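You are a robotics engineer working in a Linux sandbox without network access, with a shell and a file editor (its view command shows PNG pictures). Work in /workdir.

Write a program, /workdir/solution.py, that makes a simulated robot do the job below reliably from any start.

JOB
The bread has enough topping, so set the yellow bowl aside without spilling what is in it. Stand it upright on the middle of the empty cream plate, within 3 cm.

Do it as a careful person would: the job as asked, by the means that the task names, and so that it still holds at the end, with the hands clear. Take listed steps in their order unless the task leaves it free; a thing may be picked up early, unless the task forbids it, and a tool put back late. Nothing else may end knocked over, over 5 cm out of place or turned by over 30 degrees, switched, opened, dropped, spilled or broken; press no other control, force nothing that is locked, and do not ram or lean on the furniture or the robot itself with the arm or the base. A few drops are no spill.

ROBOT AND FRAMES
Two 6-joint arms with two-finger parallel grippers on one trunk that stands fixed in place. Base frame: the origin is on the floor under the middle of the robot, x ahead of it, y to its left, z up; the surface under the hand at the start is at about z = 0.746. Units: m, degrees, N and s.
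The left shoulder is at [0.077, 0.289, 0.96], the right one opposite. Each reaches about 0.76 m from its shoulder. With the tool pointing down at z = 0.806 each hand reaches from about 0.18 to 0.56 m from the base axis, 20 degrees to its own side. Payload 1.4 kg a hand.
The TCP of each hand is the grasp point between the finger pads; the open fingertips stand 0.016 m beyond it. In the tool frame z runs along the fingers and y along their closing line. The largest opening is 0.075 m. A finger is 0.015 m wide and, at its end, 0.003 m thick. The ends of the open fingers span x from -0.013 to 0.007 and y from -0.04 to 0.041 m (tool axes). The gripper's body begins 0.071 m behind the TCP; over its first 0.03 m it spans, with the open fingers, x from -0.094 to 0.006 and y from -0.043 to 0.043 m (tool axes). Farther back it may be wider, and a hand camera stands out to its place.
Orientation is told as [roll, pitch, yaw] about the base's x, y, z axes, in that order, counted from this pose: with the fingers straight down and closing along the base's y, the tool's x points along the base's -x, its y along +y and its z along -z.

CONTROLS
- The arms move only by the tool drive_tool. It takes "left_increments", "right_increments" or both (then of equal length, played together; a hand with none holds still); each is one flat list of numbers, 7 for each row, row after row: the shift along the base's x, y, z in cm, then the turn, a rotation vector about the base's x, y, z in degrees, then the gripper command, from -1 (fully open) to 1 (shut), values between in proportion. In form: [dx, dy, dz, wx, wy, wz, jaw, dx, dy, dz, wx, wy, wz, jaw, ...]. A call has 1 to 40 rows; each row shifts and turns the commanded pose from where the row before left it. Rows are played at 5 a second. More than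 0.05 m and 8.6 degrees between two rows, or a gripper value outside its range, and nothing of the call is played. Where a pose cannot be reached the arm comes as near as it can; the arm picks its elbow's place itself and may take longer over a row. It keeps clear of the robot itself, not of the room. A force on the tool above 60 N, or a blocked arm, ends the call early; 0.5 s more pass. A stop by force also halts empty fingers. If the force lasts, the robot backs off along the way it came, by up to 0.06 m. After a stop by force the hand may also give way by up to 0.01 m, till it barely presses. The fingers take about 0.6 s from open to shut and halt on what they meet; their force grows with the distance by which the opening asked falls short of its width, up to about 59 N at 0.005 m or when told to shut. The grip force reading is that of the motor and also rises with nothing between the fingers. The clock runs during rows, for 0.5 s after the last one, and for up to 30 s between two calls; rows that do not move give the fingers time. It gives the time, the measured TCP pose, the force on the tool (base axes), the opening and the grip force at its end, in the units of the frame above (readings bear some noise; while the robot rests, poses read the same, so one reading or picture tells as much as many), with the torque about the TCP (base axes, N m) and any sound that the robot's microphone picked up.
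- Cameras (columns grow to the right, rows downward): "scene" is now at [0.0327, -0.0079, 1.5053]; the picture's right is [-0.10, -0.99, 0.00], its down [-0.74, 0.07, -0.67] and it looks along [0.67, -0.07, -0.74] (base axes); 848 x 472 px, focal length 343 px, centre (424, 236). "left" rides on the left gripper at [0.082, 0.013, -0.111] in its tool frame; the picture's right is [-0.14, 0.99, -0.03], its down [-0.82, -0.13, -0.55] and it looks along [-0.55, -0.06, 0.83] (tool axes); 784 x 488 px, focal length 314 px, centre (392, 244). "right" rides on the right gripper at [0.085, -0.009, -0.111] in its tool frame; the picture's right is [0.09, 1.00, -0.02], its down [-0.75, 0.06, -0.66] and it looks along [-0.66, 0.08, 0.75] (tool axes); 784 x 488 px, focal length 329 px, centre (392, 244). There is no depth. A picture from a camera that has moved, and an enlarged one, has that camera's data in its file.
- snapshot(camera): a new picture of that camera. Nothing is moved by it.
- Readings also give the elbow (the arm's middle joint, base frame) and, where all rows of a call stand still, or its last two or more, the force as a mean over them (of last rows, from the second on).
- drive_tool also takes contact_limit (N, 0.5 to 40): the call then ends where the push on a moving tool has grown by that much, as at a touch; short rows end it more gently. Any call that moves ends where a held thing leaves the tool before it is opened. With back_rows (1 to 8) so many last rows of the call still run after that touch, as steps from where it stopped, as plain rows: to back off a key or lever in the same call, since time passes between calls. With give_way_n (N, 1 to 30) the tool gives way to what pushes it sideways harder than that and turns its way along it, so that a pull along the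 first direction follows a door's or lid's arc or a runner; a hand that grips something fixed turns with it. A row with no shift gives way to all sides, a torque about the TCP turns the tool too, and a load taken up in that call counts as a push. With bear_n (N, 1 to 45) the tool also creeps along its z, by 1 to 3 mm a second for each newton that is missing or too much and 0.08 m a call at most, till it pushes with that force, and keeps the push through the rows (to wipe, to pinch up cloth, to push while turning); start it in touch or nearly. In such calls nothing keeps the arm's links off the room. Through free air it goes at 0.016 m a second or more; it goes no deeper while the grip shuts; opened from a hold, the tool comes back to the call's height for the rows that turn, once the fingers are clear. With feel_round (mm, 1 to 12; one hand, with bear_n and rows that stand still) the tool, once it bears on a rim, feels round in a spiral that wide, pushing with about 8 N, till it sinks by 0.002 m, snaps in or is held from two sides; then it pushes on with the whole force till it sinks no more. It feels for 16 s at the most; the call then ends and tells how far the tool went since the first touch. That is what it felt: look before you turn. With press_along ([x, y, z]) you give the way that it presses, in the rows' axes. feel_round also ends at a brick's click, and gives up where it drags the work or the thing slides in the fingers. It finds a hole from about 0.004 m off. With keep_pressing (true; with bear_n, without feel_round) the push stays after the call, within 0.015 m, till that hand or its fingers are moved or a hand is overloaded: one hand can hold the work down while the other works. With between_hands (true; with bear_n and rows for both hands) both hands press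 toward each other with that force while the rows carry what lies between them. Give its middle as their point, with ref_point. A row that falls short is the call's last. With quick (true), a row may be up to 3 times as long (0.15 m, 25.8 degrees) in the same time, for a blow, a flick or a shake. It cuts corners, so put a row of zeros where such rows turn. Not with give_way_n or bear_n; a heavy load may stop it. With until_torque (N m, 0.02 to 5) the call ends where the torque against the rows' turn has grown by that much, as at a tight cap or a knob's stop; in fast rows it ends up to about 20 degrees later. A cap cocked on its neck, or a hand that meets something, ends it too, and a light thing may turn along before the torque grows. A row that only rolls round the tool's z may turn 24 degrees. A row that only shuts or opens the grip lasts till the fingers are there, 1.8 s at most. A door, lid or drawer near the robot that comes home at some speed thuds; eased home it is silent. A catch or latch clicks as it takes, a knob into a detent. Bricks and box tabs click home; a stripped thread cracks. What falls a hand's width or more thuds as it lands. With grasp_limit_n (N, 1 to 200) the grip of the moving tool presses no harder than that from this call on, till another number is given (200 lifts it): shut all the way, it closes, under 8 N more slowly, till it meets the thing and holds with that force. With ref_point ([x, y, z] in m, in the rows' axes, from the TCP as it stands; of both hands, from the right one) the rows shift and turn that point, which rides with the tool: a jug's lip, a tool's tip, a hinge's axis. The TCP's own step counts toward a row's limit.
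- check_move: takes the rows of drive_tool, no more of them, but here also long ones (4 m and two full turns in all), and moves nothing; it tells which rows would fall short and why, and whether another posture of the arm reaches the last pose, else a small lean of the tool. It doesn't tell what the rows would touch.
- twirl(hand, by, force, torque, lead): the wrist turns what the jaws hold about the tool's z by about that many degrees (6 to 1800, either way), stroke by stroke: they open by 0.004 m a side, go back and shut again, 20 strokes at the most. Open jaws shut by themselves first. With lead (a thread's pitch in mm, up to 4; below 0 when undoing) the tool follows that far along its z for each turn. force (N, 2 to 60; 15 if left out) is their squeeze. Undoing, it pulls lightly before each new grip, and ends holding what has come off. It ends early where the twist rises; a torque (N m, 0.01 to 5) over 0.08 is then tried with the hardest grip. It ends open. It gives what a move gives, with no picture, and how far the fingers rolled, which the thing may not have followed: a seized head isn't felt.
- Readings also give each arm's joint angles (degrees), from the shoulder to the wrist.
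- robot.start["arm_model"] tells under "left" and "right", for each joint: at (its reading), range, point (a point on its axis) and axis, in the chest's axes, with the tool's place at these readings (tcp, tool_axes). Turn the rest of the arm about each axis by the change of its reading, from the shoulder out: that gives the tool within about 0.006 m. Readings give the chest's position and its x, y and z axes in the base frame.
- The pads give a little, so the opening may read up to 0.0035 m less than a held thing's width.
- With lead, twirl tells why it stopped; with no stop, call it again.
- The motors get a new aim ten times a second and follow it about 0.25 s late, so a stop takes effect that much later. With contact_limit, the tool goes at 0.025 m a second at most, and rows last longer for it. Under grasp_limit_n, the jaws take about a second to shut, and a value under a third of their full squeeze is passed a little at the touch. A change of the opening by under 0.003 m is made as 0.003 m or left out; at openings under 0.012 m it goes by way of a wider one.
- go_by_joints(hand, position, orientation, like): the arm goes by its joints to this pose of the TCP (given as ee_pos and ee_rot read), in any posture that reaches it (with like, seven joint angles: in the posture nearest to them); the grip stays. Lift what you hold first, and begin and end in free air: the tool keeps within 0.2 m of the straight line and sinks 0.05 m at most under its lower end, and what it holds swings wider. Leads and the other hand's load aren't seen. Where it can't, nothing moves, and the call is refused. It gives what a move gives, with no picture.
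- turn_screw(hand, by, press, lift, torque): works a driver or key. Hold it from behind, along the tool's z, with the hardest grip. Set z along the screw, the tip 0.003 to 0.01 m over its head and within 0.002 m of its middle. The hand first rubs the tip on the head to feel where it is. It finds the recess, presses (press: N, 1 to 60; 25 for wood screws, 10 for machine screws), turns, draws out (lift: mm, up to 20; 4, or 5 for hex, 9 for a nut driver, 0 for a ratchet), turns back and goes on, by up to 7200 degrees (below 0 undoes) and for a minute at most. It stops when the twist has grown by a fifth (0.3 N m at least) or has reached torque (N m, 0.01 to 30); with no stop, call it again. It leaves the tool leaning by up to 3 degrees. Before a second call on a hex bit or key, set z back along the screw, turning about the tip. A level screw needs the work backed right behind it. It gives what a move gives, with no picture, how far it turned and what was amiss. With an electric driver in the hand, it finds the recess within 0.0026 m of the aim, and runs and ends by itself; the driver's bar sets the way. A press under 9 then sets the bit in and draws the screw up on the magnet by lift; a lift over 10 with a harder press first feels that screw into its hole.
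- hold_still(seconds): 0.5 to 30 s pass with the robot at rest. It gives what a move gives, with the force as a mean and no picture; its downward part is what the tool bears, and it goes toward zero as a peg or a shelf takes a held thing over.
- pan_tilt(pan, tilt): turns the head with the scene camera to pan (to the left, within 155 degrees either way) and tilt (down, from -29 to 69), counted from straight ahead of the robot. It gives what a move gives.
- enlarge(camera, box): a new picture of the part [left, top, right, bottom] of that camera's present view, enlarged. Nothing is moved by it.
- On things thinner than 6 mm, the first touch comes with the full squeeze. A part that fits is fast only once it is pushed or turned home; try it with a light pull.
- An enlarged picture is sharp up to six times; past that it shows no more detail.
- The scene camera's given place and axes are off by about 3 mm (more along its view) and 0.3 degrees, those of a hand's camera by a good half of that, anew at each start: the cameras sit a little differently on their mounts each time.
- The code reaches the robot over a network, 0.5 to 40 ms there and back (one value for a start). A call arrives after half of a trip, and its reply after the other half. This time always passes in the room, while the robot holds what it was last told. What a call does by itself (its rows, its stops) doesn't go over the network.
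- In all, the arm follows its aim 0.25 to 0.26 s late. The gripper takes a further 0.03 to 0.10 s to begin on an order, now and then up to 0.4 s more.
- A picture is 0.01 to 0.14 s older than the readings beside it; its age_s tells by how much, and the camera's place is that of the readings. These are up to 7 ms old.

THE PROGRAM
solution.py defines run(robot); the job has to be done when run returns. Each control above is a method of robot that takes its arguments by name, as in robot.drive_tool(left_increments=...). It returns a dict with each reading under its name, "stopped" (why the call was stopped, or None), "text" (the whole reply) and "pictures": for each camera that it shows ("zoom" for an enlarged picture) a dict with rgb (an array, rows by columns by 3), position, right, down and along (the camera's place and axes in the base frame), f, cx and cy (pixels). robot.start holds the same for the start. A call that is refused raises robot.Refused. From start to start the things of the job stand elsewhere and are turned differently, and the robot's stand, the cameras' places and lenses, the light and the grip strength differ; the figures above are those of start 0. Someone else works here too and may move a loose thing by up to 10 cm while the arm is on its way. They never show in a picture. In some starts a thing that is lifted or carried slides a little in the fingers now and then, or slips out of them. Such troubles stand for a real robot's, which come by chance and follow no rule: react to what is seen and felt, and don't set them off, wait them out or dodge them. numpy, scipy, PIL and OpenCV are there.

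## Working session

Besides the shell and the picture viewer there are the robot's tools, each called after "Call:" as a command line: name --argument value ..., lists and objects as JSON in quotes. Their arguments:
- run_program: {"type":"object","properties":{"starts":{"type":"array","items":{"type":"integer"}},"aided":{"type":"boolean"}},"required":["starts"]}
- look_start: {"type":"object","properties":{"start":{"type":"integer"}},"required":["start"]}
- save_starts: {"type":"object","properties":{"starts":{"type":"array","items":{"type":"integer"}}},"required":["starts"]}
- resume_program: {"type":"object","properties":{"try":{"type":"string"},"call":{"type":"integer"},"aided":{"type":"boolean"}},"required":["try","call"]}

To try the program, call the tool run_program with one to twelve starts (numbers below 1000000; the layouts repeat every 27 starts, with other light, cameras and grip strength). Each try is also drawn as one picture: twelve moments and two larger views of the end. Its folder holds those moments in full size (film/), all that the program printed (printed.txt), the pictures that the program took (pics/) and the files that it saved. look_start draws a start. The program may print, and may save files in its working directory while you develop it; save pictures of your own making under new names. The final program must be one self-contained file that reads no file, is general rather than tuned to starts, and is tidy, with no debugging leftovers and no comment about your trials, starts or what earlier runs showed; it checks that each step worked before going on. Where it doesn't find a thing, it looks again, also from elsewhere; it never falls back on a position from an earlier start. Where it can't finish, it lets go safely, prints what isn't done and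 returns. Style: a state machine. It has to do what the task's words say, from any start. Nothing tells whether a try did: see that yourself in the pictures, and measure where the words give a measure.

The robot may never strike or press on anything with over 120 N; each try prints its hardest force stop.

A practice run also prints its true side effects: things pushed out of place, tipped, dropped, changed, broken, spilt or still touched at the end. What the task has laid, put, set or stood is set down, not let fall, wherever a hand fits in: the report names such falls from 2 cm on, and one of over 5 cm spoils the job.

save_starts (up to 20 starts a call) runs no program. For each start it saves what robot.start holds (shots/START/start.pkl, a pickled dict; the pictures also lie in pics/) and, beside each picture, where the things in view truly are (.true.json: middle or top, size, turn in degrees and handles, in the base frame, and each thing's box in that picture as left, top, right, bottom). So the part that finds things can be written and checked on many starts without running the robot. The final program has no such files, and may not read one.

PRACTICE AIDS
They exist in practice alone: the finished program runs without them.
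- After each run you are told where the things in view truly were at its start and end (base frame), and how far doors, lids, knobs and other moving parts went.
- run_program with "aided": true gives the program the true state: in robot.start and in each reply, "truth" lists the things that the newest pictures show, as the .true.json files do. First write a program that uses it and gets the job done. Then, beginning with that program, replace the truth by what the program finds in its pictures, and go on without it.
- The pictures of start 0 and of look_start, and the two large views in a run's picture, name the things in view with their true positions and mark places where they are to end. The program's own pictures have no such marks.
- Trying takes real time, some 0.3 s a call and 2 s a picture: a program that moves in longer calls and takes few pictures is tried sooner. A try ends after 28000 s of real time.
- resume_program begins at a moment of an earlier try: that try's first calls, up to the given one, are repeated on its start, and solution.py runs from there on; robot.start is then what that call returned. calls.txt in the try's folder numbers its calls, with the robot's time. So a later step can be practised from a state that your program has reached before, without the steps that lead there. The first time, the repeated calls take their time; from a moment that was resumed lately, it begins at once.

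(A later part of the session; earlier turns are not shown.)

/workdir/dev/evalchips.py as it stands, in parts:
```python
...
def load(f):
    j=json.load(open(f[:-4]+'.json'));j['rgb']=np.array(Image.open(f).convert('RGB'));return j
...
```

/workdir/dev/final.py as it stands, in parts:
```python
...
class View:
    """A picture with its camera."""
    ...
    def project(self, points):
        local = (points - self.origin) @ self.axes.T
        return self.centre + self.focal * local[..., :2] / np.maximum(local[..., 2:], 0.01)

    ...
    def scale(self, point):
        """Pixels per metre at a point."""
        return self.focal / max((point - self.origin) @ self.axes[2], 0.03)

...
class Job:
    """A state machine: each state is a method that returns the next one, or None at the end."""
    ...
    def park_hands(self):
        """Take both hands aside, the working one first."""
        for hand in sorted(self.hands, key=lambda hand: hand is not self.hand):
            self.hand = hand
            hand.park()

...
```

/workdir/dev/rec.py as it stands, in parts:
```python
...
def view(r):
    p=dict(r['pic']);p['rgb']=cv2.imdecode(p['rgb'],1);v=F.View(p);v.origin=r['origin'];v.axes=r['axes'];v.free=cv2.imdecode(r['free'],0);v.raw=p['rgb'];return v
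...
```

```bash
cd /workdir && cat dev/p2_arm.py && cat dev/p4_dev.py && cat dev/rec.py && cat dev/build.sh && cat dev/brief.py && cat dev/evalchips.py
```

```text
class Clearance:
    """How far each place on the table is from anything that the head camera sees on it."""

    STEP, HALF = 0.005, 0.6

    def __init__(self, view, middle, ignore):
        self.grid = level_grid(middle, self.HALF, self.STEP)
        pixels = view.project(self.grid)
        top = view.sample(view.log_rgb, pixels)
        busy = cv2.morphologyEx(top, cv2.MORPH_GRADIENT, np.ones((3, 3), np.uint8)).max(axis=2) > 0.3
        busy &= cv2.erode(view.shows(pixels).astype(np.uint8), np.ones((5, 5), np.uint8)) > 0
        for dish in ignore:
            busy &= np.linalg.norm((self.grid - dish.rim)[..., :2], axis=2) > PLATE_RADIUS + 0.03
        self.distance = cv2.distanceTransform((~busy).astype(np.uint8), cv2.DIST_L2, 5) * self.STEP

    def at(self, point):
        index = np.clip((point - self.grid[0, 0])[:2] / self.STEP, 0, len(self.grid) - 1)
        return float(self.distance[tuple(index.round().astype(int))])

    def route(self, start, end):
        """Corners of a way from start to end, bent toward the robot if things stand between."""
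        wanted = min(BOWL_RADIUS, self.at(start), self.at(end)) - 0.01
        routes = [[end]] + [[(start + end) / 2 - [bend, 0, 0], end] for bend in (0.05, 0.10, 0.16)]

        def room(corners):
            legs = zip([start] + corners, corners)
            return min(wanted, *(self.at(p) for a, b in legs for p in np.linspace(a, b, 30)))

        return max(routes, key=room)


# ---------------------------------------------------------------- moving

FINGERS_DOWN = np.diag([-1.0, 1.0, -1.0])
FULL_OPENING = 0.075
FINGERTIP = 0.016  # beyond the TCP
SQUEEZE = 30  # N
ROW_TIME = 0.2  # s
ROW_LIMITS = np.repeat([5.0, 8.5], 3)  # cm and degrees
TURN_RATE = 22  # degrees a second
FAST, CARRYING, SLOW = 0.13, 0.08, 0.04  # metres a second
SHARED = np.array([0.49, 0.0, 0.0])  # the middle of the area that both arms reach
PARK = {"left": np.array([0.25, 0.46, 0.98]), "right": np.array([0.25, -0.48, 0.98])}
LOOKOUT = {"left": np.array([0.32, 0.12, 1.0]), "right": np.array([0.32, -0.12, 1.0])}


class Interrupted(Exception):
    """A move ended early."""


class Linkage:
    """An arm's kinematics, to judge what it can reach."""

    def __init__(self, start, side):
        model = start["arm_model"][side]
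        moving = [i for i, (low, high) in enumerate(model["range"]) if high > low]
        chest, chest_axes = np.array(start["chest position"]), np.array(start["chest axes"])
        self.home = np.radians(model["at"])[moving]
        self.limits = np.radians(model["range"])[moving].T
        self.points = np.array(model["point"])[moving] @ chest_axes + chest
        self.axes = np.array([unit(a) for a in np.array(model["axis"])[moving] @ chest_axes])
        self.tcp = np.array(model["tcp"]) @ chest_axes + chest
        self.tool = Rotation.from_matrix((np.array(model["tool_axes"]) @ chest_axes).T).as_matrix()
        self.base = self.points[0]
        self.span = np.linalg.norm(np.diff(self.points[1:4], axis=0), axis=1).sum()

    def forward(self, joints):
        rotation, shift, points, axes = np.eye(3), np.zeros(3), [], []
        turns = Rotation.from_rotvec(self.axes * (joints - self.home)[:, None]).as_matrix()
        for point, axis, joint_turn in zip(self.points, self.axes, turns):
            points.append(rotation @ point + shift)
            axes.append(rotation @ axis)
            shift = shift + rotation @ (point - joint_turn @ point)
            rotation = rotation @ joint_turn
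        return rotation @ self.tcp + shift, rotation @ self.tool, np.array(points), np.array(axes)

    def reaches(self, position, rotation):
        """Whether the pose is reached with some travel to spare in each joint and in the stretch."""
        spare = np.radians(4)
        joints = self.home
        for _ in range(40):
            tcp, tool, points, axes = self.forward(joints)
            miss = np.append(position - tcp, 0.2 * np.radians(turn_between(tool, rotation)))
            if np.linalg.norm(miss) < 5e-4:
                return np.linalg.norm(points[3] - points[1]) < self.span - 0.010
            jacobian = np.vstack([np.cross(axes, tcp - points).T, 0.2 * axes.T])
            step = jacobian.T @ np.linalg.solve(jacobian @ jacobian.T + 1e-4 * np.eye(6), miss)
            joints = np.clip(joints + capped(step, 0.5), self.limits[0] + spare, self.limits[1] - spare)
        return False

    def bearing(self, point):
        return np.degrees(np.arctan2(point[1] - self.base[1], point[0] - self.base[0]))


class Hand:
    """One arm with its gripper and camera. Its rotations are true ones: as read, times `skew`."""

    def __init__(self, robot, side):
        self.robot, self.side = robot, side
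        self.linkage = Linkage(robot.start, side)
        self.skew = np.eye(3)
        self.read(robot.start)
        self.aim, self.aim_rotation = self.position, self.read_rotation
        self.opening = FULL_OPENING

    def read(self, reply):
        self.position = np.array(reply[self.side + "_ee_pos"])
        angles = reply[self.side + "_ee_rot"]
        self.read_rotation = Rotation.from_euler("xyz", angles, degrees=True).as_matrix() @ FINGERS_DOWN
        self.gap = reply[self.side + "_finger_gap"]

    @property
    def rotation(self):
        return self.read_rotation @ self.skew

    def play(self, steps):
        jaw = 1 - 2 * self.opening / FULL_OPENING
        for first in range(0, len(steps), 40):
            batch = steps[first:first + 40]
            rows = [float(value) for step in batch for value in (*step, jaw)]
            reply = self.robot.drive_tool(**{self.side + "_increments": rows}, grasp_limit_n=SQUEEZE)
            self.read(reply)
            if reply["stopped"]:
                self.aim, self.aim_rotation = self.position, self.read_rotation
                raise Interrupted(reply["stopped"])
            for step in batch:
                self.aim, self.aim_rotation = self.aim + step[:3] / 100, turn(step[3:]) @ self.aim_rotation

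    def glide(self, position, rotation=None, speed=SLOW, rest=1):
        """Ease the commanded pose along a straight line; the tool turns as seen from the arm."""
        end_rotation = self.aim_rotation if rotation is None else rotation @ self.skew.T
        local = turn(-self.linkage.bearing(self.aim) * UP) @ self.aim_rotation
        twist = turn_between(local, turn(-self.linkage.bearing(position) * UP) @ end_rotation)
        sweep = abs(self.linkage.bearing(position) - self.linkage.bearing(self.aim))
        seconds = max(np.linalg.norm(position - self.aim) / speed, (np.linalg.norm(twist) + sweep) / TURN_RATE)
        count = int(np.clip(np.ceil(seconds / ROW_TIME), 1, 36))
        last_point, last_tool, steps = self.aim, self.aim_rotation, []
        for t in np.linspace(0, 1, count + 1)[1:]:
            share = t * t * (3 - 2 * t)
            point = self.aim + share * (position - self.aim)
            tool = turn(self.linkage.bearing(point) * UP) @ turn(share * twist) @ local
            step = np.append(100 * (point - last_point), turn_between(last_tool, tool))
            parts = 1 + int(np.linalg.norm(step / ROW_LIMITS))
            steps += [step / parts] * parts
            last_point, last_tool = point, tool
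        self.play(steps + [np.zeros(6)] * rest)

    def trim(self, position, tolerance):
        """Make up for what friction leaves the tool short of a position."""
        for _ in range(3):
            miss = position - self.position
            if np.linalg.norm(miss) > tolerance:
                self.glide(position + capped(self.aim + 0.8 * miss - position, 0.025))

    def set_opening(self, opening, rows=4):
        self.opening = opening
        self.play([np.zeros(6)] * rows)

    def reaches(self, position, rotation):
        return self.linkage.reaches(position, rotation @ self.skew.T)

    def lean_to_reach(self, position, rotation, pivot, rises=(0.0,)):
        """The pose leaned outward about a pivot by the least angle that brings it within reach.

        Returns position, rotation and angle, or None.
        """
        sideways = np.cross(unit(flat(pivot - self.linkage.base)), UP)
        for angle in (0, 2, 4, 7, 11, 16, 22):
            lean = turn(angle * sideways)
            leaned = pivot + lean @ (position - pivot)
            if all(self.reaches(leaned + rise * UP, lean @ rotation) for rise in rises):
                return leaned, lean @ rotation, angle
        return None

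    def look(self):
        """A picture from this hand, with the gripper masked out."""
        view = View(self.robot.snapshot(camera=self.side)["pictures"][self.side], self.side)
        correction = self.rotation @ self.read_rotation.T
        view.origin = self.position + correction @ (view.origin - self.position)
        view.axes = view.axes @ correction.T
        finger = [(x, y + self.gap / 2, z) for z, xs, thick in FINGER for x in xs for y in (0, thick)]
        for part in (finger, np.multiply(finger, (1, -1, 1)), GRIPPER_BODY):
            view.hide(view.project(self.position + np.array(part) @ self.rotation.T), 7)
        return view

    def park(self):
        if np.linalg.norm(self.position - PARK[self.side]) > 0.04:
            self.glide(PARK[self.side], FINGERS_DOWN, FAST, rest=0)


# Sections of a finger in tool axes, (z, range of x, thickness), and the corners of the body.
FINGER = [(0.017, (-0.008, 0.005), 0.003), (-0.071, (-0.094, 0.006), 0.026)]
GRIPPER_BODY = [(x, y, z) for x in (-0.094, 0.006) for y in (-0.045, 0.045) for z in (-0.071, -0.15)]


# ==== development wrapper
import pickle as _pk, functools as _ft
np.set_printoptions(precision=4,suppress=True,linewidth=220)
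_LOG=open('log.txt','w');_REC=[];_T={}
def _log(*a): print(*a,file=_LOG,flush=True)
def _mm(v): return (np.asarray(v)*1000).round().astype(int).tolist()
def _d(d): return 'None' if d is None else f'{_mm(d.rim)} t{d.tilt:.1f} s{d.seen:.2f}'+(f'/{d.showing:.2f}' if hasattr(d,'showing') else '')
class _Spy:
    def __init__(s,r): s._r=r;s.start=r.start;s.Refused=r.Refused;s.n=0;s.chips=np.zeros((0,4));s.job=None
    def __getattr__(s,name):
        f=getattr(s._r,name)
        def g(**kw):
            s.n+=1;r=f(**kw)
            if name=='drive_tool':
                h=[x for x in s.job.hands if x.side+'_increments' in kw][0];k=h.side
                p=np.array(r[k+'_ee_pos'])
                extra=[l for l in r['text'].split('\n') if not l.startswith(('left','right','chest','head','time'))]
                _log(f'  #{s.n} {r["time"]} {k[0]} n{len(kw[k+"_increments"])//7} p',_mm(p),'lag',_mm(p-h.aim-np.reshape(kw[k+'_increments'],(-1,7))[:,:3].sum(0)/100),'F',np.round(r[k+'_contact_force']).astype(int).tolist(),'gap',r[k+'_finger_gap'],r[k+'_grip_force'],'q',np.round(r[k+'_joint angles']).astype(int).tolist()[3:],r['stopped'] or '',*extra)
            elif name in('snapshot','enlarge'):
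                _T.clear();_T.update({t['name']:t for t in r.get('truth',[]) if t['name']=='yellow bowl' or (t['name']=='plate' and s.job.plate is not None and apart(t['centre'],s.job.plate.rim)<0.12)})
                _log(f'  #{s.n}',name,kw['camera'],*[f"| {n[-5:]} {_mm(t['centre'])} t{t['tilt']} y{t['yaw']}" for n,t in _T.items()])
                if 'yellow bowl' in _T and kw['camera']!='scene':
                    b=_T['yellow bowl'];Rz=turn(b['yaw']*UP)
                    C=np.array([[*((np.array(t['centre'])-b['centre'])@Rz*1000),t['yaw']-b['yaw']] for t in r['truth'] if 'chip' in t['name'] and apart(t['centre'],b['centre'])<0.058]).reshape(-1,4)
                    _REC.append(dict(fn='chips',n=s.n,state=s.state,C=C,out=[t['centre'] for t in r['truth'] if 'chip' in t['name'] and apart(t['centre'],b['centre'])>=0.058]))
                    if len(C) and len(s.chips):
                        D=C[:,None]-s.chips[None];same=((np.linalg.norm(D[...,:3],axis=2)<3.5)&(np.abs((D[...,3]+180)%360-180)<12)).any(1)
                        _log(f'      chips same {same.sum()}/{len(C)}')
                    s.chips=np.vstack([C,s.chips])[:60]
                s.pic=list(r['pictures'].values())[0];s.cam=kw['camera']
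            else: _log(f'  #{s.n}',name,kw)
            return r
        return g
def run(robot):
    spy=_Spy(robot);job=spy.job=Job(spy);G=globals()
    init=View.__init__
    def vinit(v,picture,*a): init(v,picture,*a);v.pic=picture;v.n=spy.n;v.cam=spy.cam;v.truth=dict(_T)
    View.__init__=vinit
    def wrapf(name,show):
        f=G[name]
        def g(view,*a,**k):
            import copy
            args=[(x.rim.copy(),x.axis.copy()) if isinstance(x,Dish) else x for x in a]
            r=f(view,*a,**k);_log('     ',name,show(r))
            _REC.append(dict(fn=name,n=view.n,cam=view.cam,state=spy.state,pic={k:(cv2.imencode('.png',v)[1] if k=='rgb' else v) for k,v in view.pic.items()},origin=view.origin,axes=view.axes,free=cv2.imencode('.png',view.free)[1],args=args,truth=view.truth,tcp=job.hand.position,R=job.hand.rotation,gap=job.hand.gap))
            return r
        G[name]=g
    wrapf('find_bowl',_d);wrapf('plate_rims',lambda r:' ; '.join(_d(x) for x in r[:3]))
    for name in 'survey plan approach pinch lift carry align redirect lower touch_down release withdraw recover give_up'.split():
        if hasattr(job,name):
            def mk(f,name):
                def g():
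                    spy.state=name;_log(name.upper())
                    r=f()
                    if name=='plan': _log('   PLAN',job.hand.side,job.grip,'put',job.move.put.around,'place',_mm(job.place),job.to_plate,'table',round(job.table,4),'heap',_mm(job.heap))
                    if name=='approach': _log('   SKEW',Rotation.from_matrix(job.hand.skew).as_rotvec(degrees=True).round(1),'table',round(job.table,4))
                    if job.held is not None: _log('   HELD',_mm(job.held.rim),job.held.axis.round(2),'depth',round(1000*job.held.rim@job.held.axis,1))
                    return r
                return g
            setattr(job,name,mk(getattr(job,name),name))
    if '_hook' in G: G['_hook'](job,spy)
    try: job.run()
    finally: _pk.dump(_REC,open('rec.pkl','wb'))
import sys,pickle,importlib;sys.path.insert(0,'/workdir/dev')
import numpy as np,cv2
import final as F
from PIL import Image
def load(d): return pickle.load(open(d+'/rec.pkl','rb'))
def view(r):
    p=dict(r['pic']);p['rgb']=cv2.imdecode(p['rgb'],1);v=F.View(p);v.origin=r['origin'];v.axes=r['axes'];v.free=cv2.imdecode(r['free'],0);v.raw=p['rgb'];return v
def args(r): return [F.Dish(*a) if isinstance(a,tuple) else a for a in r['args']]
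def draw(v,items,text=''):
    im=v.raw.copy()
    cs,_=cv2.findContours(v.free,cv2.RETR_LIST,cv2.CHAIN_APPROX_NONE);cv2.drawContours(im,cs,-1,(0,255,255),1)
    for rings,d,col in items:
        if d is not None:
            for p in np.vstack([c.pixels(v,d) for c in rings]): cv2.circle(im,tuple(int(x) for x in p.round()),1,col,-1)
    cv2.putText(im,text,(5,20),0,0.6,(255,0,255),2);return im
def sheet(ims,cols=2,scale=1,fn='/tmp/m.png'):
    w,h=max(i.shape[1] for i in ims),max(i.shape[0] for i in ims)
    M=Image.new('RGB',(w*cols,h*((len(ims)+cols-1)//cols)))
    for i,im in enumerate(ims): M.paste(Image.fromarray(im),(w*(i%cols),h*(i//cols)))
    M.resize((int(M.width*scale),int(M.height*scale)),Image.LANCZOS).save(fn)
if __name__=='__main__':
    ims=[]
    for spec in sys.argv[1:]:
        d,ns=spec.split(':');R=load('/workdir/runs/'+d)
        for n in ns.split(','):
            items=[]
            for r in R:
                if r['n']==int(n):
                    v=view(r)
                    if r['fn']=='find_bowl': items.append(((F.BOWL_OUTLINE,F.BOWL_MOUTH),F.find_bowl(v,*args(r)),(255,0,0)))
                    else: items+=[((F.PLATE_OUTLINE,),p,(0,255,0)) for p in F.plate_rims(v,*args(r))[:1]]
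            ims.append(draw(v,items,d+' '+n))
    sheet(ims,2,1 if len(ims)<=2 else 0.75)
#!/bin/bash
cd /workdir; cat dev/p1_vision.py dev/p2_arm.py dev/p3_job.py > dev/final.py
if [ "$1" = dev ]; then cat dev/final.py dev/p4_dev.py $2 > solution.py; else cp dev/final.py solution.py; fi
python3 -m py_compile solution.py
import sys,re,glob
# one line per pick: grip, skew, gap, per-look (true tilt/chips same), align result, touch-down
for pat in sys.argv[1:]:
  for d in sorted(glob.glob('/workdir/runs/'+pat)):
    print(d.split('/')[-1]);out='';st=''
    for l in open(d+'/log.txt'):
        if re.match('[A-Z_]+$',l):
            st=l.strip()
            if st=='PLAN' and out: print('  ',out);out=''
            if st in('PINCH','ALIGN','LOWER','RECOVER','REDIRECT','WITHDRAW','GIVE_UP'): out+=' '+st[:3]
            if st=='RELEASE': out+=f' td{n}:{last}'
            n=0
        elif 'PLAN' in l:
            m=re.search(r'PLAN (.)\w+ Grip\(side=(\S+), around=(\S+), swing=(\S+)\) put (\d+).*(True|False)',l);out+=f'{m[1]}({m[2]},{m[3]},{m[4]})>{m[5]}{m[6][0]}'
        elif 'SKEW' in l: out+=' sk'+re.sub(' +',',',re.search(r'\[ *(.*?) *\]',l)[1])
        elif 'snapshot' in l and 'scene' not in l and st!='APPROACH':
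            m=re.search(r'bowl \[\S+ \S+ (\d+)\] t(\d+)',l)
            if m: out+=f' z{m[1]}t{m[2]}'
        elif 'chips same' in l and st!='APPROACH':
            a,b=map(int,l.split()[-1].split('/'))
            if a<0.6*b: out+=f'!{a}/{b}'
        elif 'HELD' in l and st in('PINCH','LOWER','CARRY'): out+='d'+l.split()[-1].split('.')[0]
        elif ' lag ' in l:
            n+=1
            if st=='TOUCH_DOWN': last=prev
            prev=re.search(r'lag (\[.*?\])',l)[1].replace(' ','')
            if st!='TOUCH_DOWN': last=''
    print('  ',out)
import sys,json,glob,re;sys.path.insert(0,'/workdir/dev')
from final import *
from PIL import Image
from multiprocessing import Pool
def load(f):
    j=json.load(open(f[:-4]+'.json'));j['rgb']=np.array(Image.open(f).convert('RGB'));return j
def one(d):
    F=sorted(glob.glob(d+'/pics/*_scene.png'))[1:]
    if len(F)<2: return
    S=[];cl=None
    for f in (F[0],F[-1]):
        v=View(load(f));b=find_bowl(v,Dish(np.array([0.49,0,0.8]),UP),0.6,0.003,3.0)
        if b: v.hide(BOWL_OUTLINE.pixels(v,b),1)
        if cl is None:
            p=[r for r in plate_rims(v,Dish(np.array([0.49,0,0.769]),UP),0.55,0.003,1.0) if bare_share(v,r)>0.85][0]
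            cl=Clearance(v,np.array([0.49,0,0.75]),(b,p))
            top=v.sample(v.rgb,v.project(cl.grid)).copy();top[cl.distance==0]=(255,0,0);top[(cl.distance>0.05)&(cl.distance<0.057)]=(0,200,0)
            Image.fromarray(top[::-1,::-1].astype(np.uint8)[20:200]).resize((480,360),0).save('/tmp/cl_'+d.split('/')[-1]+'.png')
        S.append(find_chips(v,np.array([0.49,0,0.753]),0.35))
    new=[s for s in S[1] if cl.at(s)>0.02]
    return d.split('/')[-1],[(round(s[0]*1000),round(s[1]*1000),'' if all(apart(s,o)>0.015 for o in S[0]) else 'old') for s in new]
D=[d for pat in sys.argv[1:] for d in sorted(glob.glob('/workdir/runs/'+pat))]
for r in Pool(4).map(one,D):
    if r and r[1]: print(*r)
```

```bash
cd /workdir && ls runs | tail -30 && ls runs/031_start83 runs/031_start83/pics && cat runs/031_start83/log.txt | head -60
```

```text
028_start59
028_start60
028_start61
029_start62
029_start63
029_start64
029_start65
029_start67
029_start81
029_start82
029_start85
029_start86
029_start87
030_start108
030_start109
030_start114
030_start88
030_start89
030_start90
030_start91
031_start110
031_start60
031_start61
031_start62
031_start66
031_start83
031_start89
031_start92
031_start93
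031_start94
runs/031_start83:
calls.txt
film
film.png
log.txt
pics
printed.txt
rec.pkl
solution.py

runs/031_start83/pics:
000_left.json
000_left.png
000_right.json
000_right.png
000_scene.json
000_scene.png
006_scene.json
006_scene.png
007_zoom.json
007_zoom.png
008_zoom.json
008_zoom.png
010_scene.json
010_scene.png
011_zoom.json
011_zoom.png
012_zoom.json
012_zoom.png
014_scene.json
014_scene.png
015_zoom.json
015_zoom.png
016_zoom.json
016_zoom.png
018_scene.json
018_scene.png
019_zoom.json
019_zoom.png
020_zoom.json
020_zoom.png
023_left.json
023_left.png
024_zoom.json
024_zoom.png
025_zoom.json
025_zoom.png
026_zoom.json
026_zoom.png
031_right.json
031_right.png
032_zoom.json
032_zoom.png
033_zoom.json
033_zoom.png
038_right.json
038_right.png
041_right.json
041_right.png
045_right.json
045_right.png
049_right.json
049_right.png
052_right.json
052_right.png
054_right.json
054_right.png
056_right.json
056_right.png
059_right.json
059_right.png
072_right.json
072_right.png
080_scene.json
080_scene.png
081_zoom.json
081_zoom.png
082_zoom.json
082_zoom.png
084_scene.json
084_scene.png
085_zoom.json
085_zoom.png
086_zoom.json
086_zoom.png
088_scene.json
088_scene.png
089_zoom.json
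089_zoom.png
090_zoom.json
090_zoom.png
092_scene.json
092_scene.png
093_zoom.json
093_zoom.png
094_zoom.json
094_zoom.png
097_left.json
097_left.png
098_zoom.json
098_zoom.png
099_zoom.json
099_zoom.png
100_zoom.json
100_zoom.png
105_right.json
105_right.png
106_zoom.json
106_zoom.png
107_zoom.json
107_zoom.png
112_left.json
112_left.png
115_left.json
115_left.png
118_left.json
118_left.png
123_left.json
123_left.png
126_left.json
126_left.png
128_left.json
128_left.png
131_left.json
131_left.png
133_left.json
133_left.png
134_left.json
134_left.png
136_scene.json
136_scene.png
137_zoom.json
137_zoom.png
139_left.json
139_left.png
141_left.json
141_left.png
142_left.json
142_left.png
143_scene.json
143_scene.png
144_zoom.json
144_zoom.png
146_left.json
146_left.png
159_left.json
159_left.png
165_scene.json
165_scene.png
166_zoom.json
166_zoom.png
167_zoom.json
167_zoom.png
SURVEY
  #1 6.6 l n30 p [249, 459, 979] lag [-1, -1, -1] F [-5, -2, -3] gap 0.0749 0.1 q [103, 75, 90, -34] 
  #2 12.7 r n28 p [250, -478, 980] lag [0, 2, 0] F [-2, 3, -2] gap 0.0749 0.1 q [100, 75, 90, -38] 
  #3 pan_tilt {'pan': 0, 'tilt': 54}
  #4 snapshot scene |  bowl [523, -219, 766] t0 y-74.0
      find_bowl [522, -222, 796] t0.6 s0.99/1.00
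  #5 enlarge scene |  bowl [523, -219, 766] t0 y-74.0
      find_bowl [524, -223, 793] t0.3 s0.98/1.00
      plate_rims 
  #6 enlarge scene |  bowl [523, -219, 766] t0 y-74.0
      plate_rims 
  #7 pan_tilt {'pan': 0, 'tilt': 46}
  #8 snapshot scene |  bowl [523, -219, 766] t0 y-74.0
      find_bowl [522, -221, 796] t1.2 s1.00/1.00
  #9 enlarge scene |  bowl [523, -219, 766] t0 y-74.0
      find_bowl [524, -223, 793] t0.2 s0.98/1.00
      plate_rims [571, 193, 766] t1.1 s0.57/1.00
  #10 enlarge scene |  bowl [523, -219, 766] t0 y-74.0
      plate_rims 
  #11 pan_tilt {'pan': 18, 'tilt': 58}
  #12 snapshot scene |  bowl [523, -219, 766] t0 y-74.0
      find_bowl [522, -221, 796] t1.3 s1.00/1.00
  #13 enlarge scene |  bowl [523, -219, 766] t0 y-74.0
      find_bowl [525, -223, 792] t0.1 s0.99/1.00
      plate_rims 
  #14 enlarge scene |  bowl [523, -219, 766] t0 y-74.0
      plate_rims 
  #15 pan_tilt {'pan': -18, 'tilt': 58}
  #16 snapshot scene |  bowl [523, -219, 766] t0 y-74.0
      find_bowl [520, -222, 797] t2.1 s1.00/1.00
  #17 enlarge scene |  bowl [523, -219, 766] t0 y-74.0
      find_bowl [523, -223, 792] t0.2 s0.99/1.00
      plate_rims [569, 192, 767] t1.4 s0.57/1.00
  #18 enlarge scene |  bowl [523, -219, 766] t0 y-74.0
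      plate_rims 
  #19 27.2 l n36 p [320, 124, 1001] lag [0, 4, 1] F [-3, 2, -2] gap 0.0749 0.0 q [79, 83, 90, 30] 
  #20 snapshot left |  bowl [523, -219, 766] t0 y-74.0
      find_bowl [521, -225, 796] t1.7 s0.99/1.00
  #21 enlarge left |  bowl [523, -219, 766] t0 y-74.0
      chips same 13/14
      find_bowl [523, -227, 794] t1.7 s0.99/1.00
      plate_rims [560, 191, 764] t3.4 s0.49/0.54
  #22 enlarge left |  bowl [523, -219, 766] t0 y-74.0
      chips same 13/14
      plate_rims [563, 190, 763] t2.2 s0.58/1.00 ; [562, 190, 763] t2.3 s0.57/1.00
  #23 enlarge left |  bowl [523, -219, 766] t0 y-74.0
      chips same 14/14
      plate_rims 
  #24 35.2 l n35 p [248, 457, 980] lag [-2, -3, 0] F [-1, -3, -2] gap 0.0749 0.1 q [103, 76, 90, -34] 
  #25 43.1 r n37 p [320, -121, 1000] lag [0, -1, 0] F [-3, -2, -3] gap 0.0749 0.0 q [79, 83, 90, 30] 
  #26 snapshot right |  bowl [523, -219, 766] t0 y-74.0
      chips same 11/14
      find_bowl [509, -206, 798] t2.9 s0.51/0.51
  #27 enlarge right |  bowl [523, -219, 766] t0 y-74.0
      chips same 13/14
      find_bowl [518, -206, 786] t2.1 s0.59/1.00
      plate_rims [546, 208, 763] t3.0 s0.64/0.84
  #28 enlarge right |  bowl [523, -219, 766] t0 y-74.0
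      chips same 14/14
      plate_rims [547, 208, 764] t1.3 s0.76/1.00
```

```bash
cd /workdir && python3 -c "
from PIL import Image
a=Image.open('runs/031_start83/pics/006_scene.png');b=Image.open('runs/031_start83/pics/167_zoom.png');c=Image.open('runs/031_start83/pics/025_zoom.png');d=Image.open('runs/031_start83/pics/137_zoom.png')
print(a.size,b.size,c.size)
M=Image.new('RGB',(1696,960))
for i,im in enumerate((a,b,c,d)): M.paste(im,(848*(i%2),480*(i//2)))
M.save('/tmp/m.png')"; ls shots | tr '\n' ' '
```

```text
(848, 472) (848, 472) (784, 488)
0 1 10 11 12 13 2 3 4 5 6 7 8 9 
```

View /tmp/m.png

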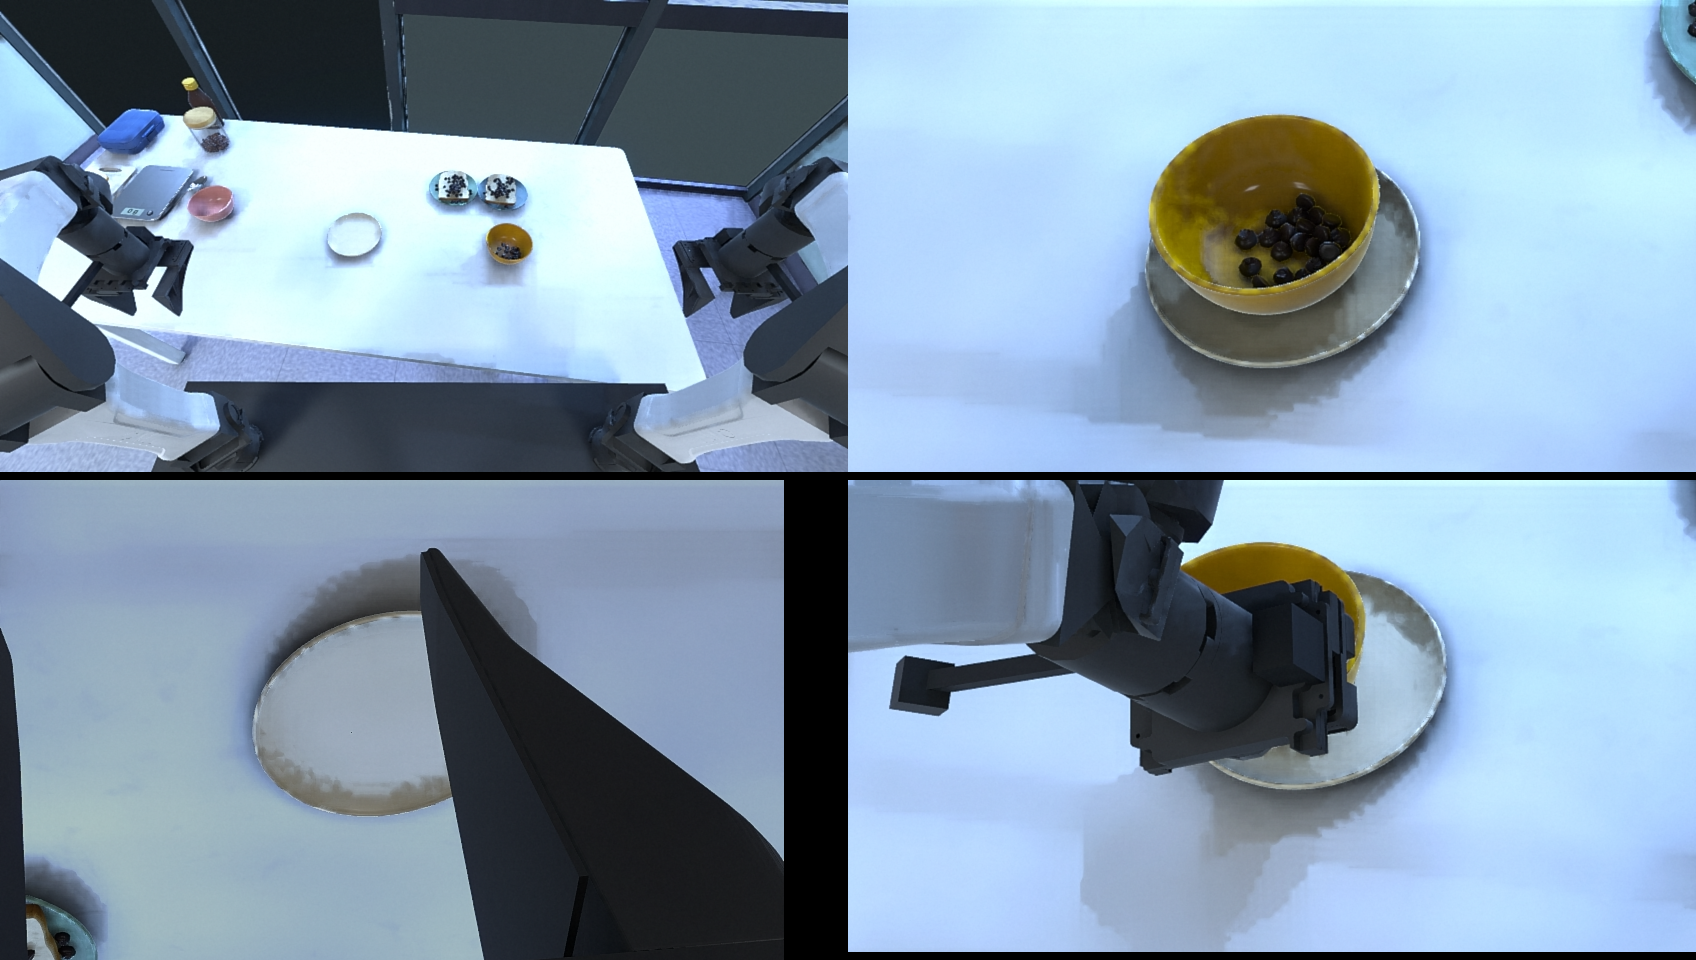

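Call:
save_starts --starts '[270,271,272,273,274,275,276,277,278,279,280,281,282,283,297,298,299,300,301,302]'

```text
shots/270: start.pkl, pics/000_scene.true.json, pics/000_right.true.json, pics/000_left.true.json
shots/271: start.pkl, pics/000_scene.true.json, pics/000_right.true.json, pics/000_left.true.json
shots/272: start.pkl, pics/000_scene.true.json, pics/000_right.true.json, pics/000_left.true.json
shots/273: start.pkl, pics/000_scene.true.json, pics/000_right.true.json, pics/000_left.true.json
shots/274: start.pkl, pics/000_scene.true.json, pics/000_right.true.json, pics/000_left.true.json
shots/275: start.pkl, pics/000_scene.true.json, pics/000_right.true.json, pics/000_left.true.json
shots/276: start.pkl, pics/000_scene.true.json, pics/000_right.true.json, pics/000_left.true.json
shots/277: start.pkl, pics/000_scene.true.json, pics/000_right.true.json, pics/000_left.true.json
shots/278: start.pkl, pics/000_scene.true.json, pics/000_right.true.json, pics/000_left.true.json
shots/279: start.pkl, pics/000_scene.true.json, pics/000_right.true.json, pics/000_left.true.json
shots/280: start.pkl, pics/000_scene.true.json, pics/000_right.true.json, pics/000_left.true.json
shots/281: start.pkl, pics/000_scene.true.json, pics/000_right.true.json, pics/000_left.true.json
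shots/282: start.pkl, pics/000_scene.true.json, pics/000_right.true.json, pics/000_left.true.json
shots/283: start.pkl, pics/000_scene.true.json, pics/000_right.true.json, pics/000_left.true.json
shots/297: start.pkl, pics/000_scene.true.json, pics/000_right.true.json, pics/000_left.true.json
shots/298: start.pkl, pics/000_scene.true.json, pics/000_right.true.json, pics/000_left.true.json
shots/299: start.pkl, pics/000_scene.true.json, pics/000_right.true.json, pics/000_left.true.json
shots/300: start.pkl, pics/000_scene.true.json, pics/000_right.true.json, pics/000_left.true.json
shots/301: start.pkl, pics/000_scene.true.json, pics/000_right.true.json, pics/000_left.true.json
shots/302: start.pkl, pics/000_scene.true.json, pics/000_right.true.json, pics/000_left.true.json
```

```bash
cd /workdir && cat shots/270/pics/000_scene.true.json | head -c 900; echo; python3 -c "
from PIL import Image
S=[270, 271, 272, 273, 274, 275, 276, 277, 278, 279, 280, 281, 282, 283, 297, 298, 299, 300, 301, 302]
M=Image.new('RGB',(424*4,236*5))
for i,s in enumerate(S): M.paste(Image.open(f'shots/{s}/pics/000_scene.png').resize((424,236),Image.LANCZOS),(424*(i%4),236*(i//4)))
M.save('/tmp/m.png')"
```

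```text
{"time_s": 0.0, "things": [{"name": "yellow bowl", "centre": [0.645, -0.184, 0.771], "size": [0.121, 0.119, 0.05], "yaw": 133.0, "tilt": 0, "foot_top_z": [0.746, 0.796], "box": [471, 275, 515, 311]}, {"name": "plate", "centre": [0.603, 0.014, 0.756], "size": [0.15, 0.15, 0.019], "yaw": -97.0, "tilt": 0, "foot_top_z": [0.746, 0.765], "box": [400, 295, 449, 334]}, {"name": "chocolate chip", "centre": [0.651, -0.15, 0.769], "size": [0.012, 0.012, 0.008], "yaw": -162.0, "tilt": 132, "foot_top_z": [0.761, 0.776]}, {"name": "chocolate chip", "centre": [0.645, -0.169, 0.755], "size": [0.012, 0.011, 0.007], "yaw": -169.0, "tilt": 123, "foot_top_z": [0.747, 0.764]}, {"name": "chocolate chip", "centre": [0.652, -0.159, 0.765], "size": [0.011, 0.011, 0.008], "yaw": -70.0, "tilt": 109, "foot_top_z": [0.758, 0.772]}, {"name": "chocolate chip", "centre": [0.65, -0.148, 0.759], "size": [0.012, 0.011, 0
```

View /tmp/m.png

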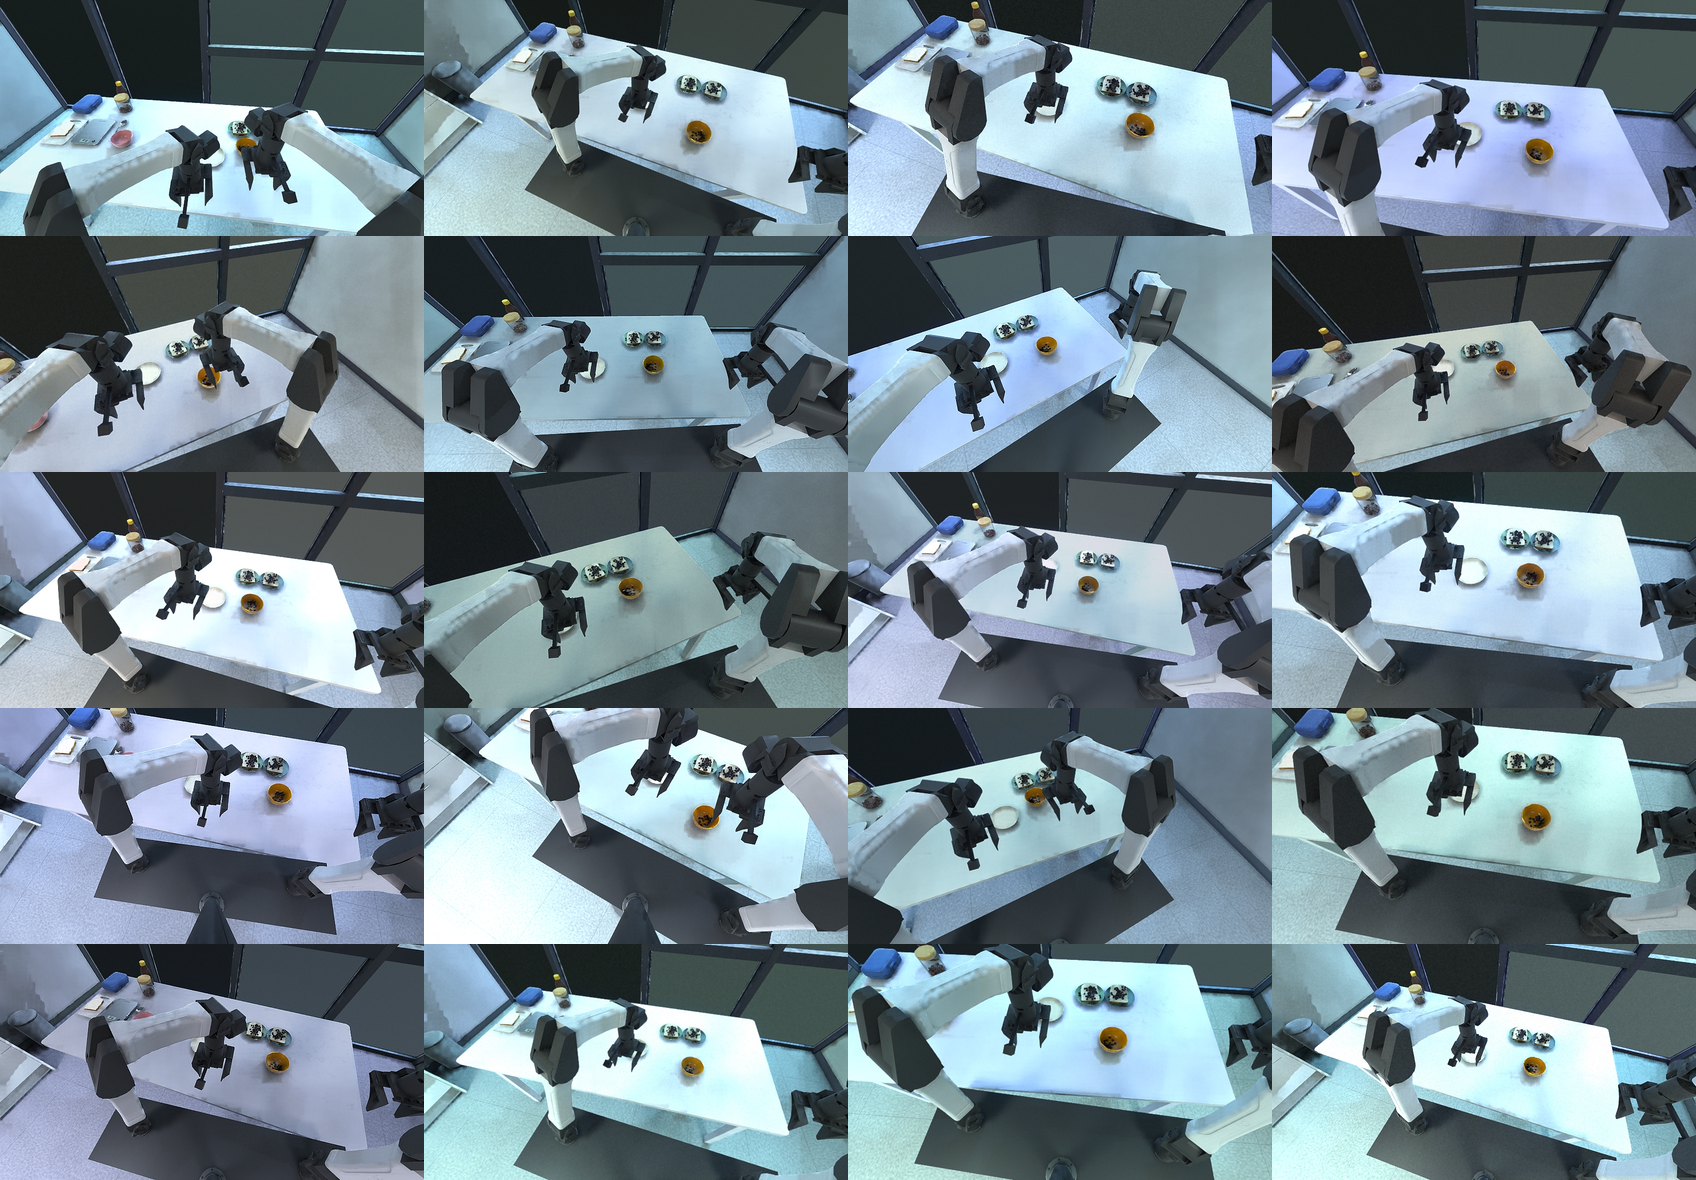

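```bash
cd /workdir && cat > dev/hook_shots.py <<'E'


def run(robot):
    import pickle
    job=Job(robot);job.park_hands();out=[]
    robot.pan_tilt(pan=0,tilt=54)
    r=robot.snapshot(camera='scene');view=View(r['pictures']['scene'],'scene')
    T=r['truth'];plate=[t for t in T if t['name']=='plate' and abs(t['size'][0]-0.15)<0.004][0];bowl=[t for t in T if t['name']=='yellow bowl'][0]
    out.append(('wide',r['pictures']['scene']))
    def zoom(point,size):
        half = min(size * view.scale(point) / view.size[1], 0.5) * view.size
        middle = np.clip(view.project(point), half, view.size - half)
        return robot.enlarge(camera='scene',box=[int(v) for v in (*(middle - half), *(middle + half))])['pictures']['zoom']
    out.append(('mid',zoom(np.array([0.5,0,0.76]),0.28)))
    out.append(('plate',zoom(np.array(plate['centre']),0.13)))
    pickle.dump(dict(pics=out,plate=plate,bowl=bowl,truth=T),open('shots.pkl','wb'))
E
cat dev/final.py dev/hook_shots.py > solution.py; python3 -c "
import json
print([(t['name'],t['size']) for t in json.load(open('shots/281/pics/000_scene.true.json'))['things'] if 'chip' not in t['name']])"
```

```text
[('yellow bowl', [0.121, 0.119, 0.05]), ('plate', [0.15, 0.15, 0.019])]
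```

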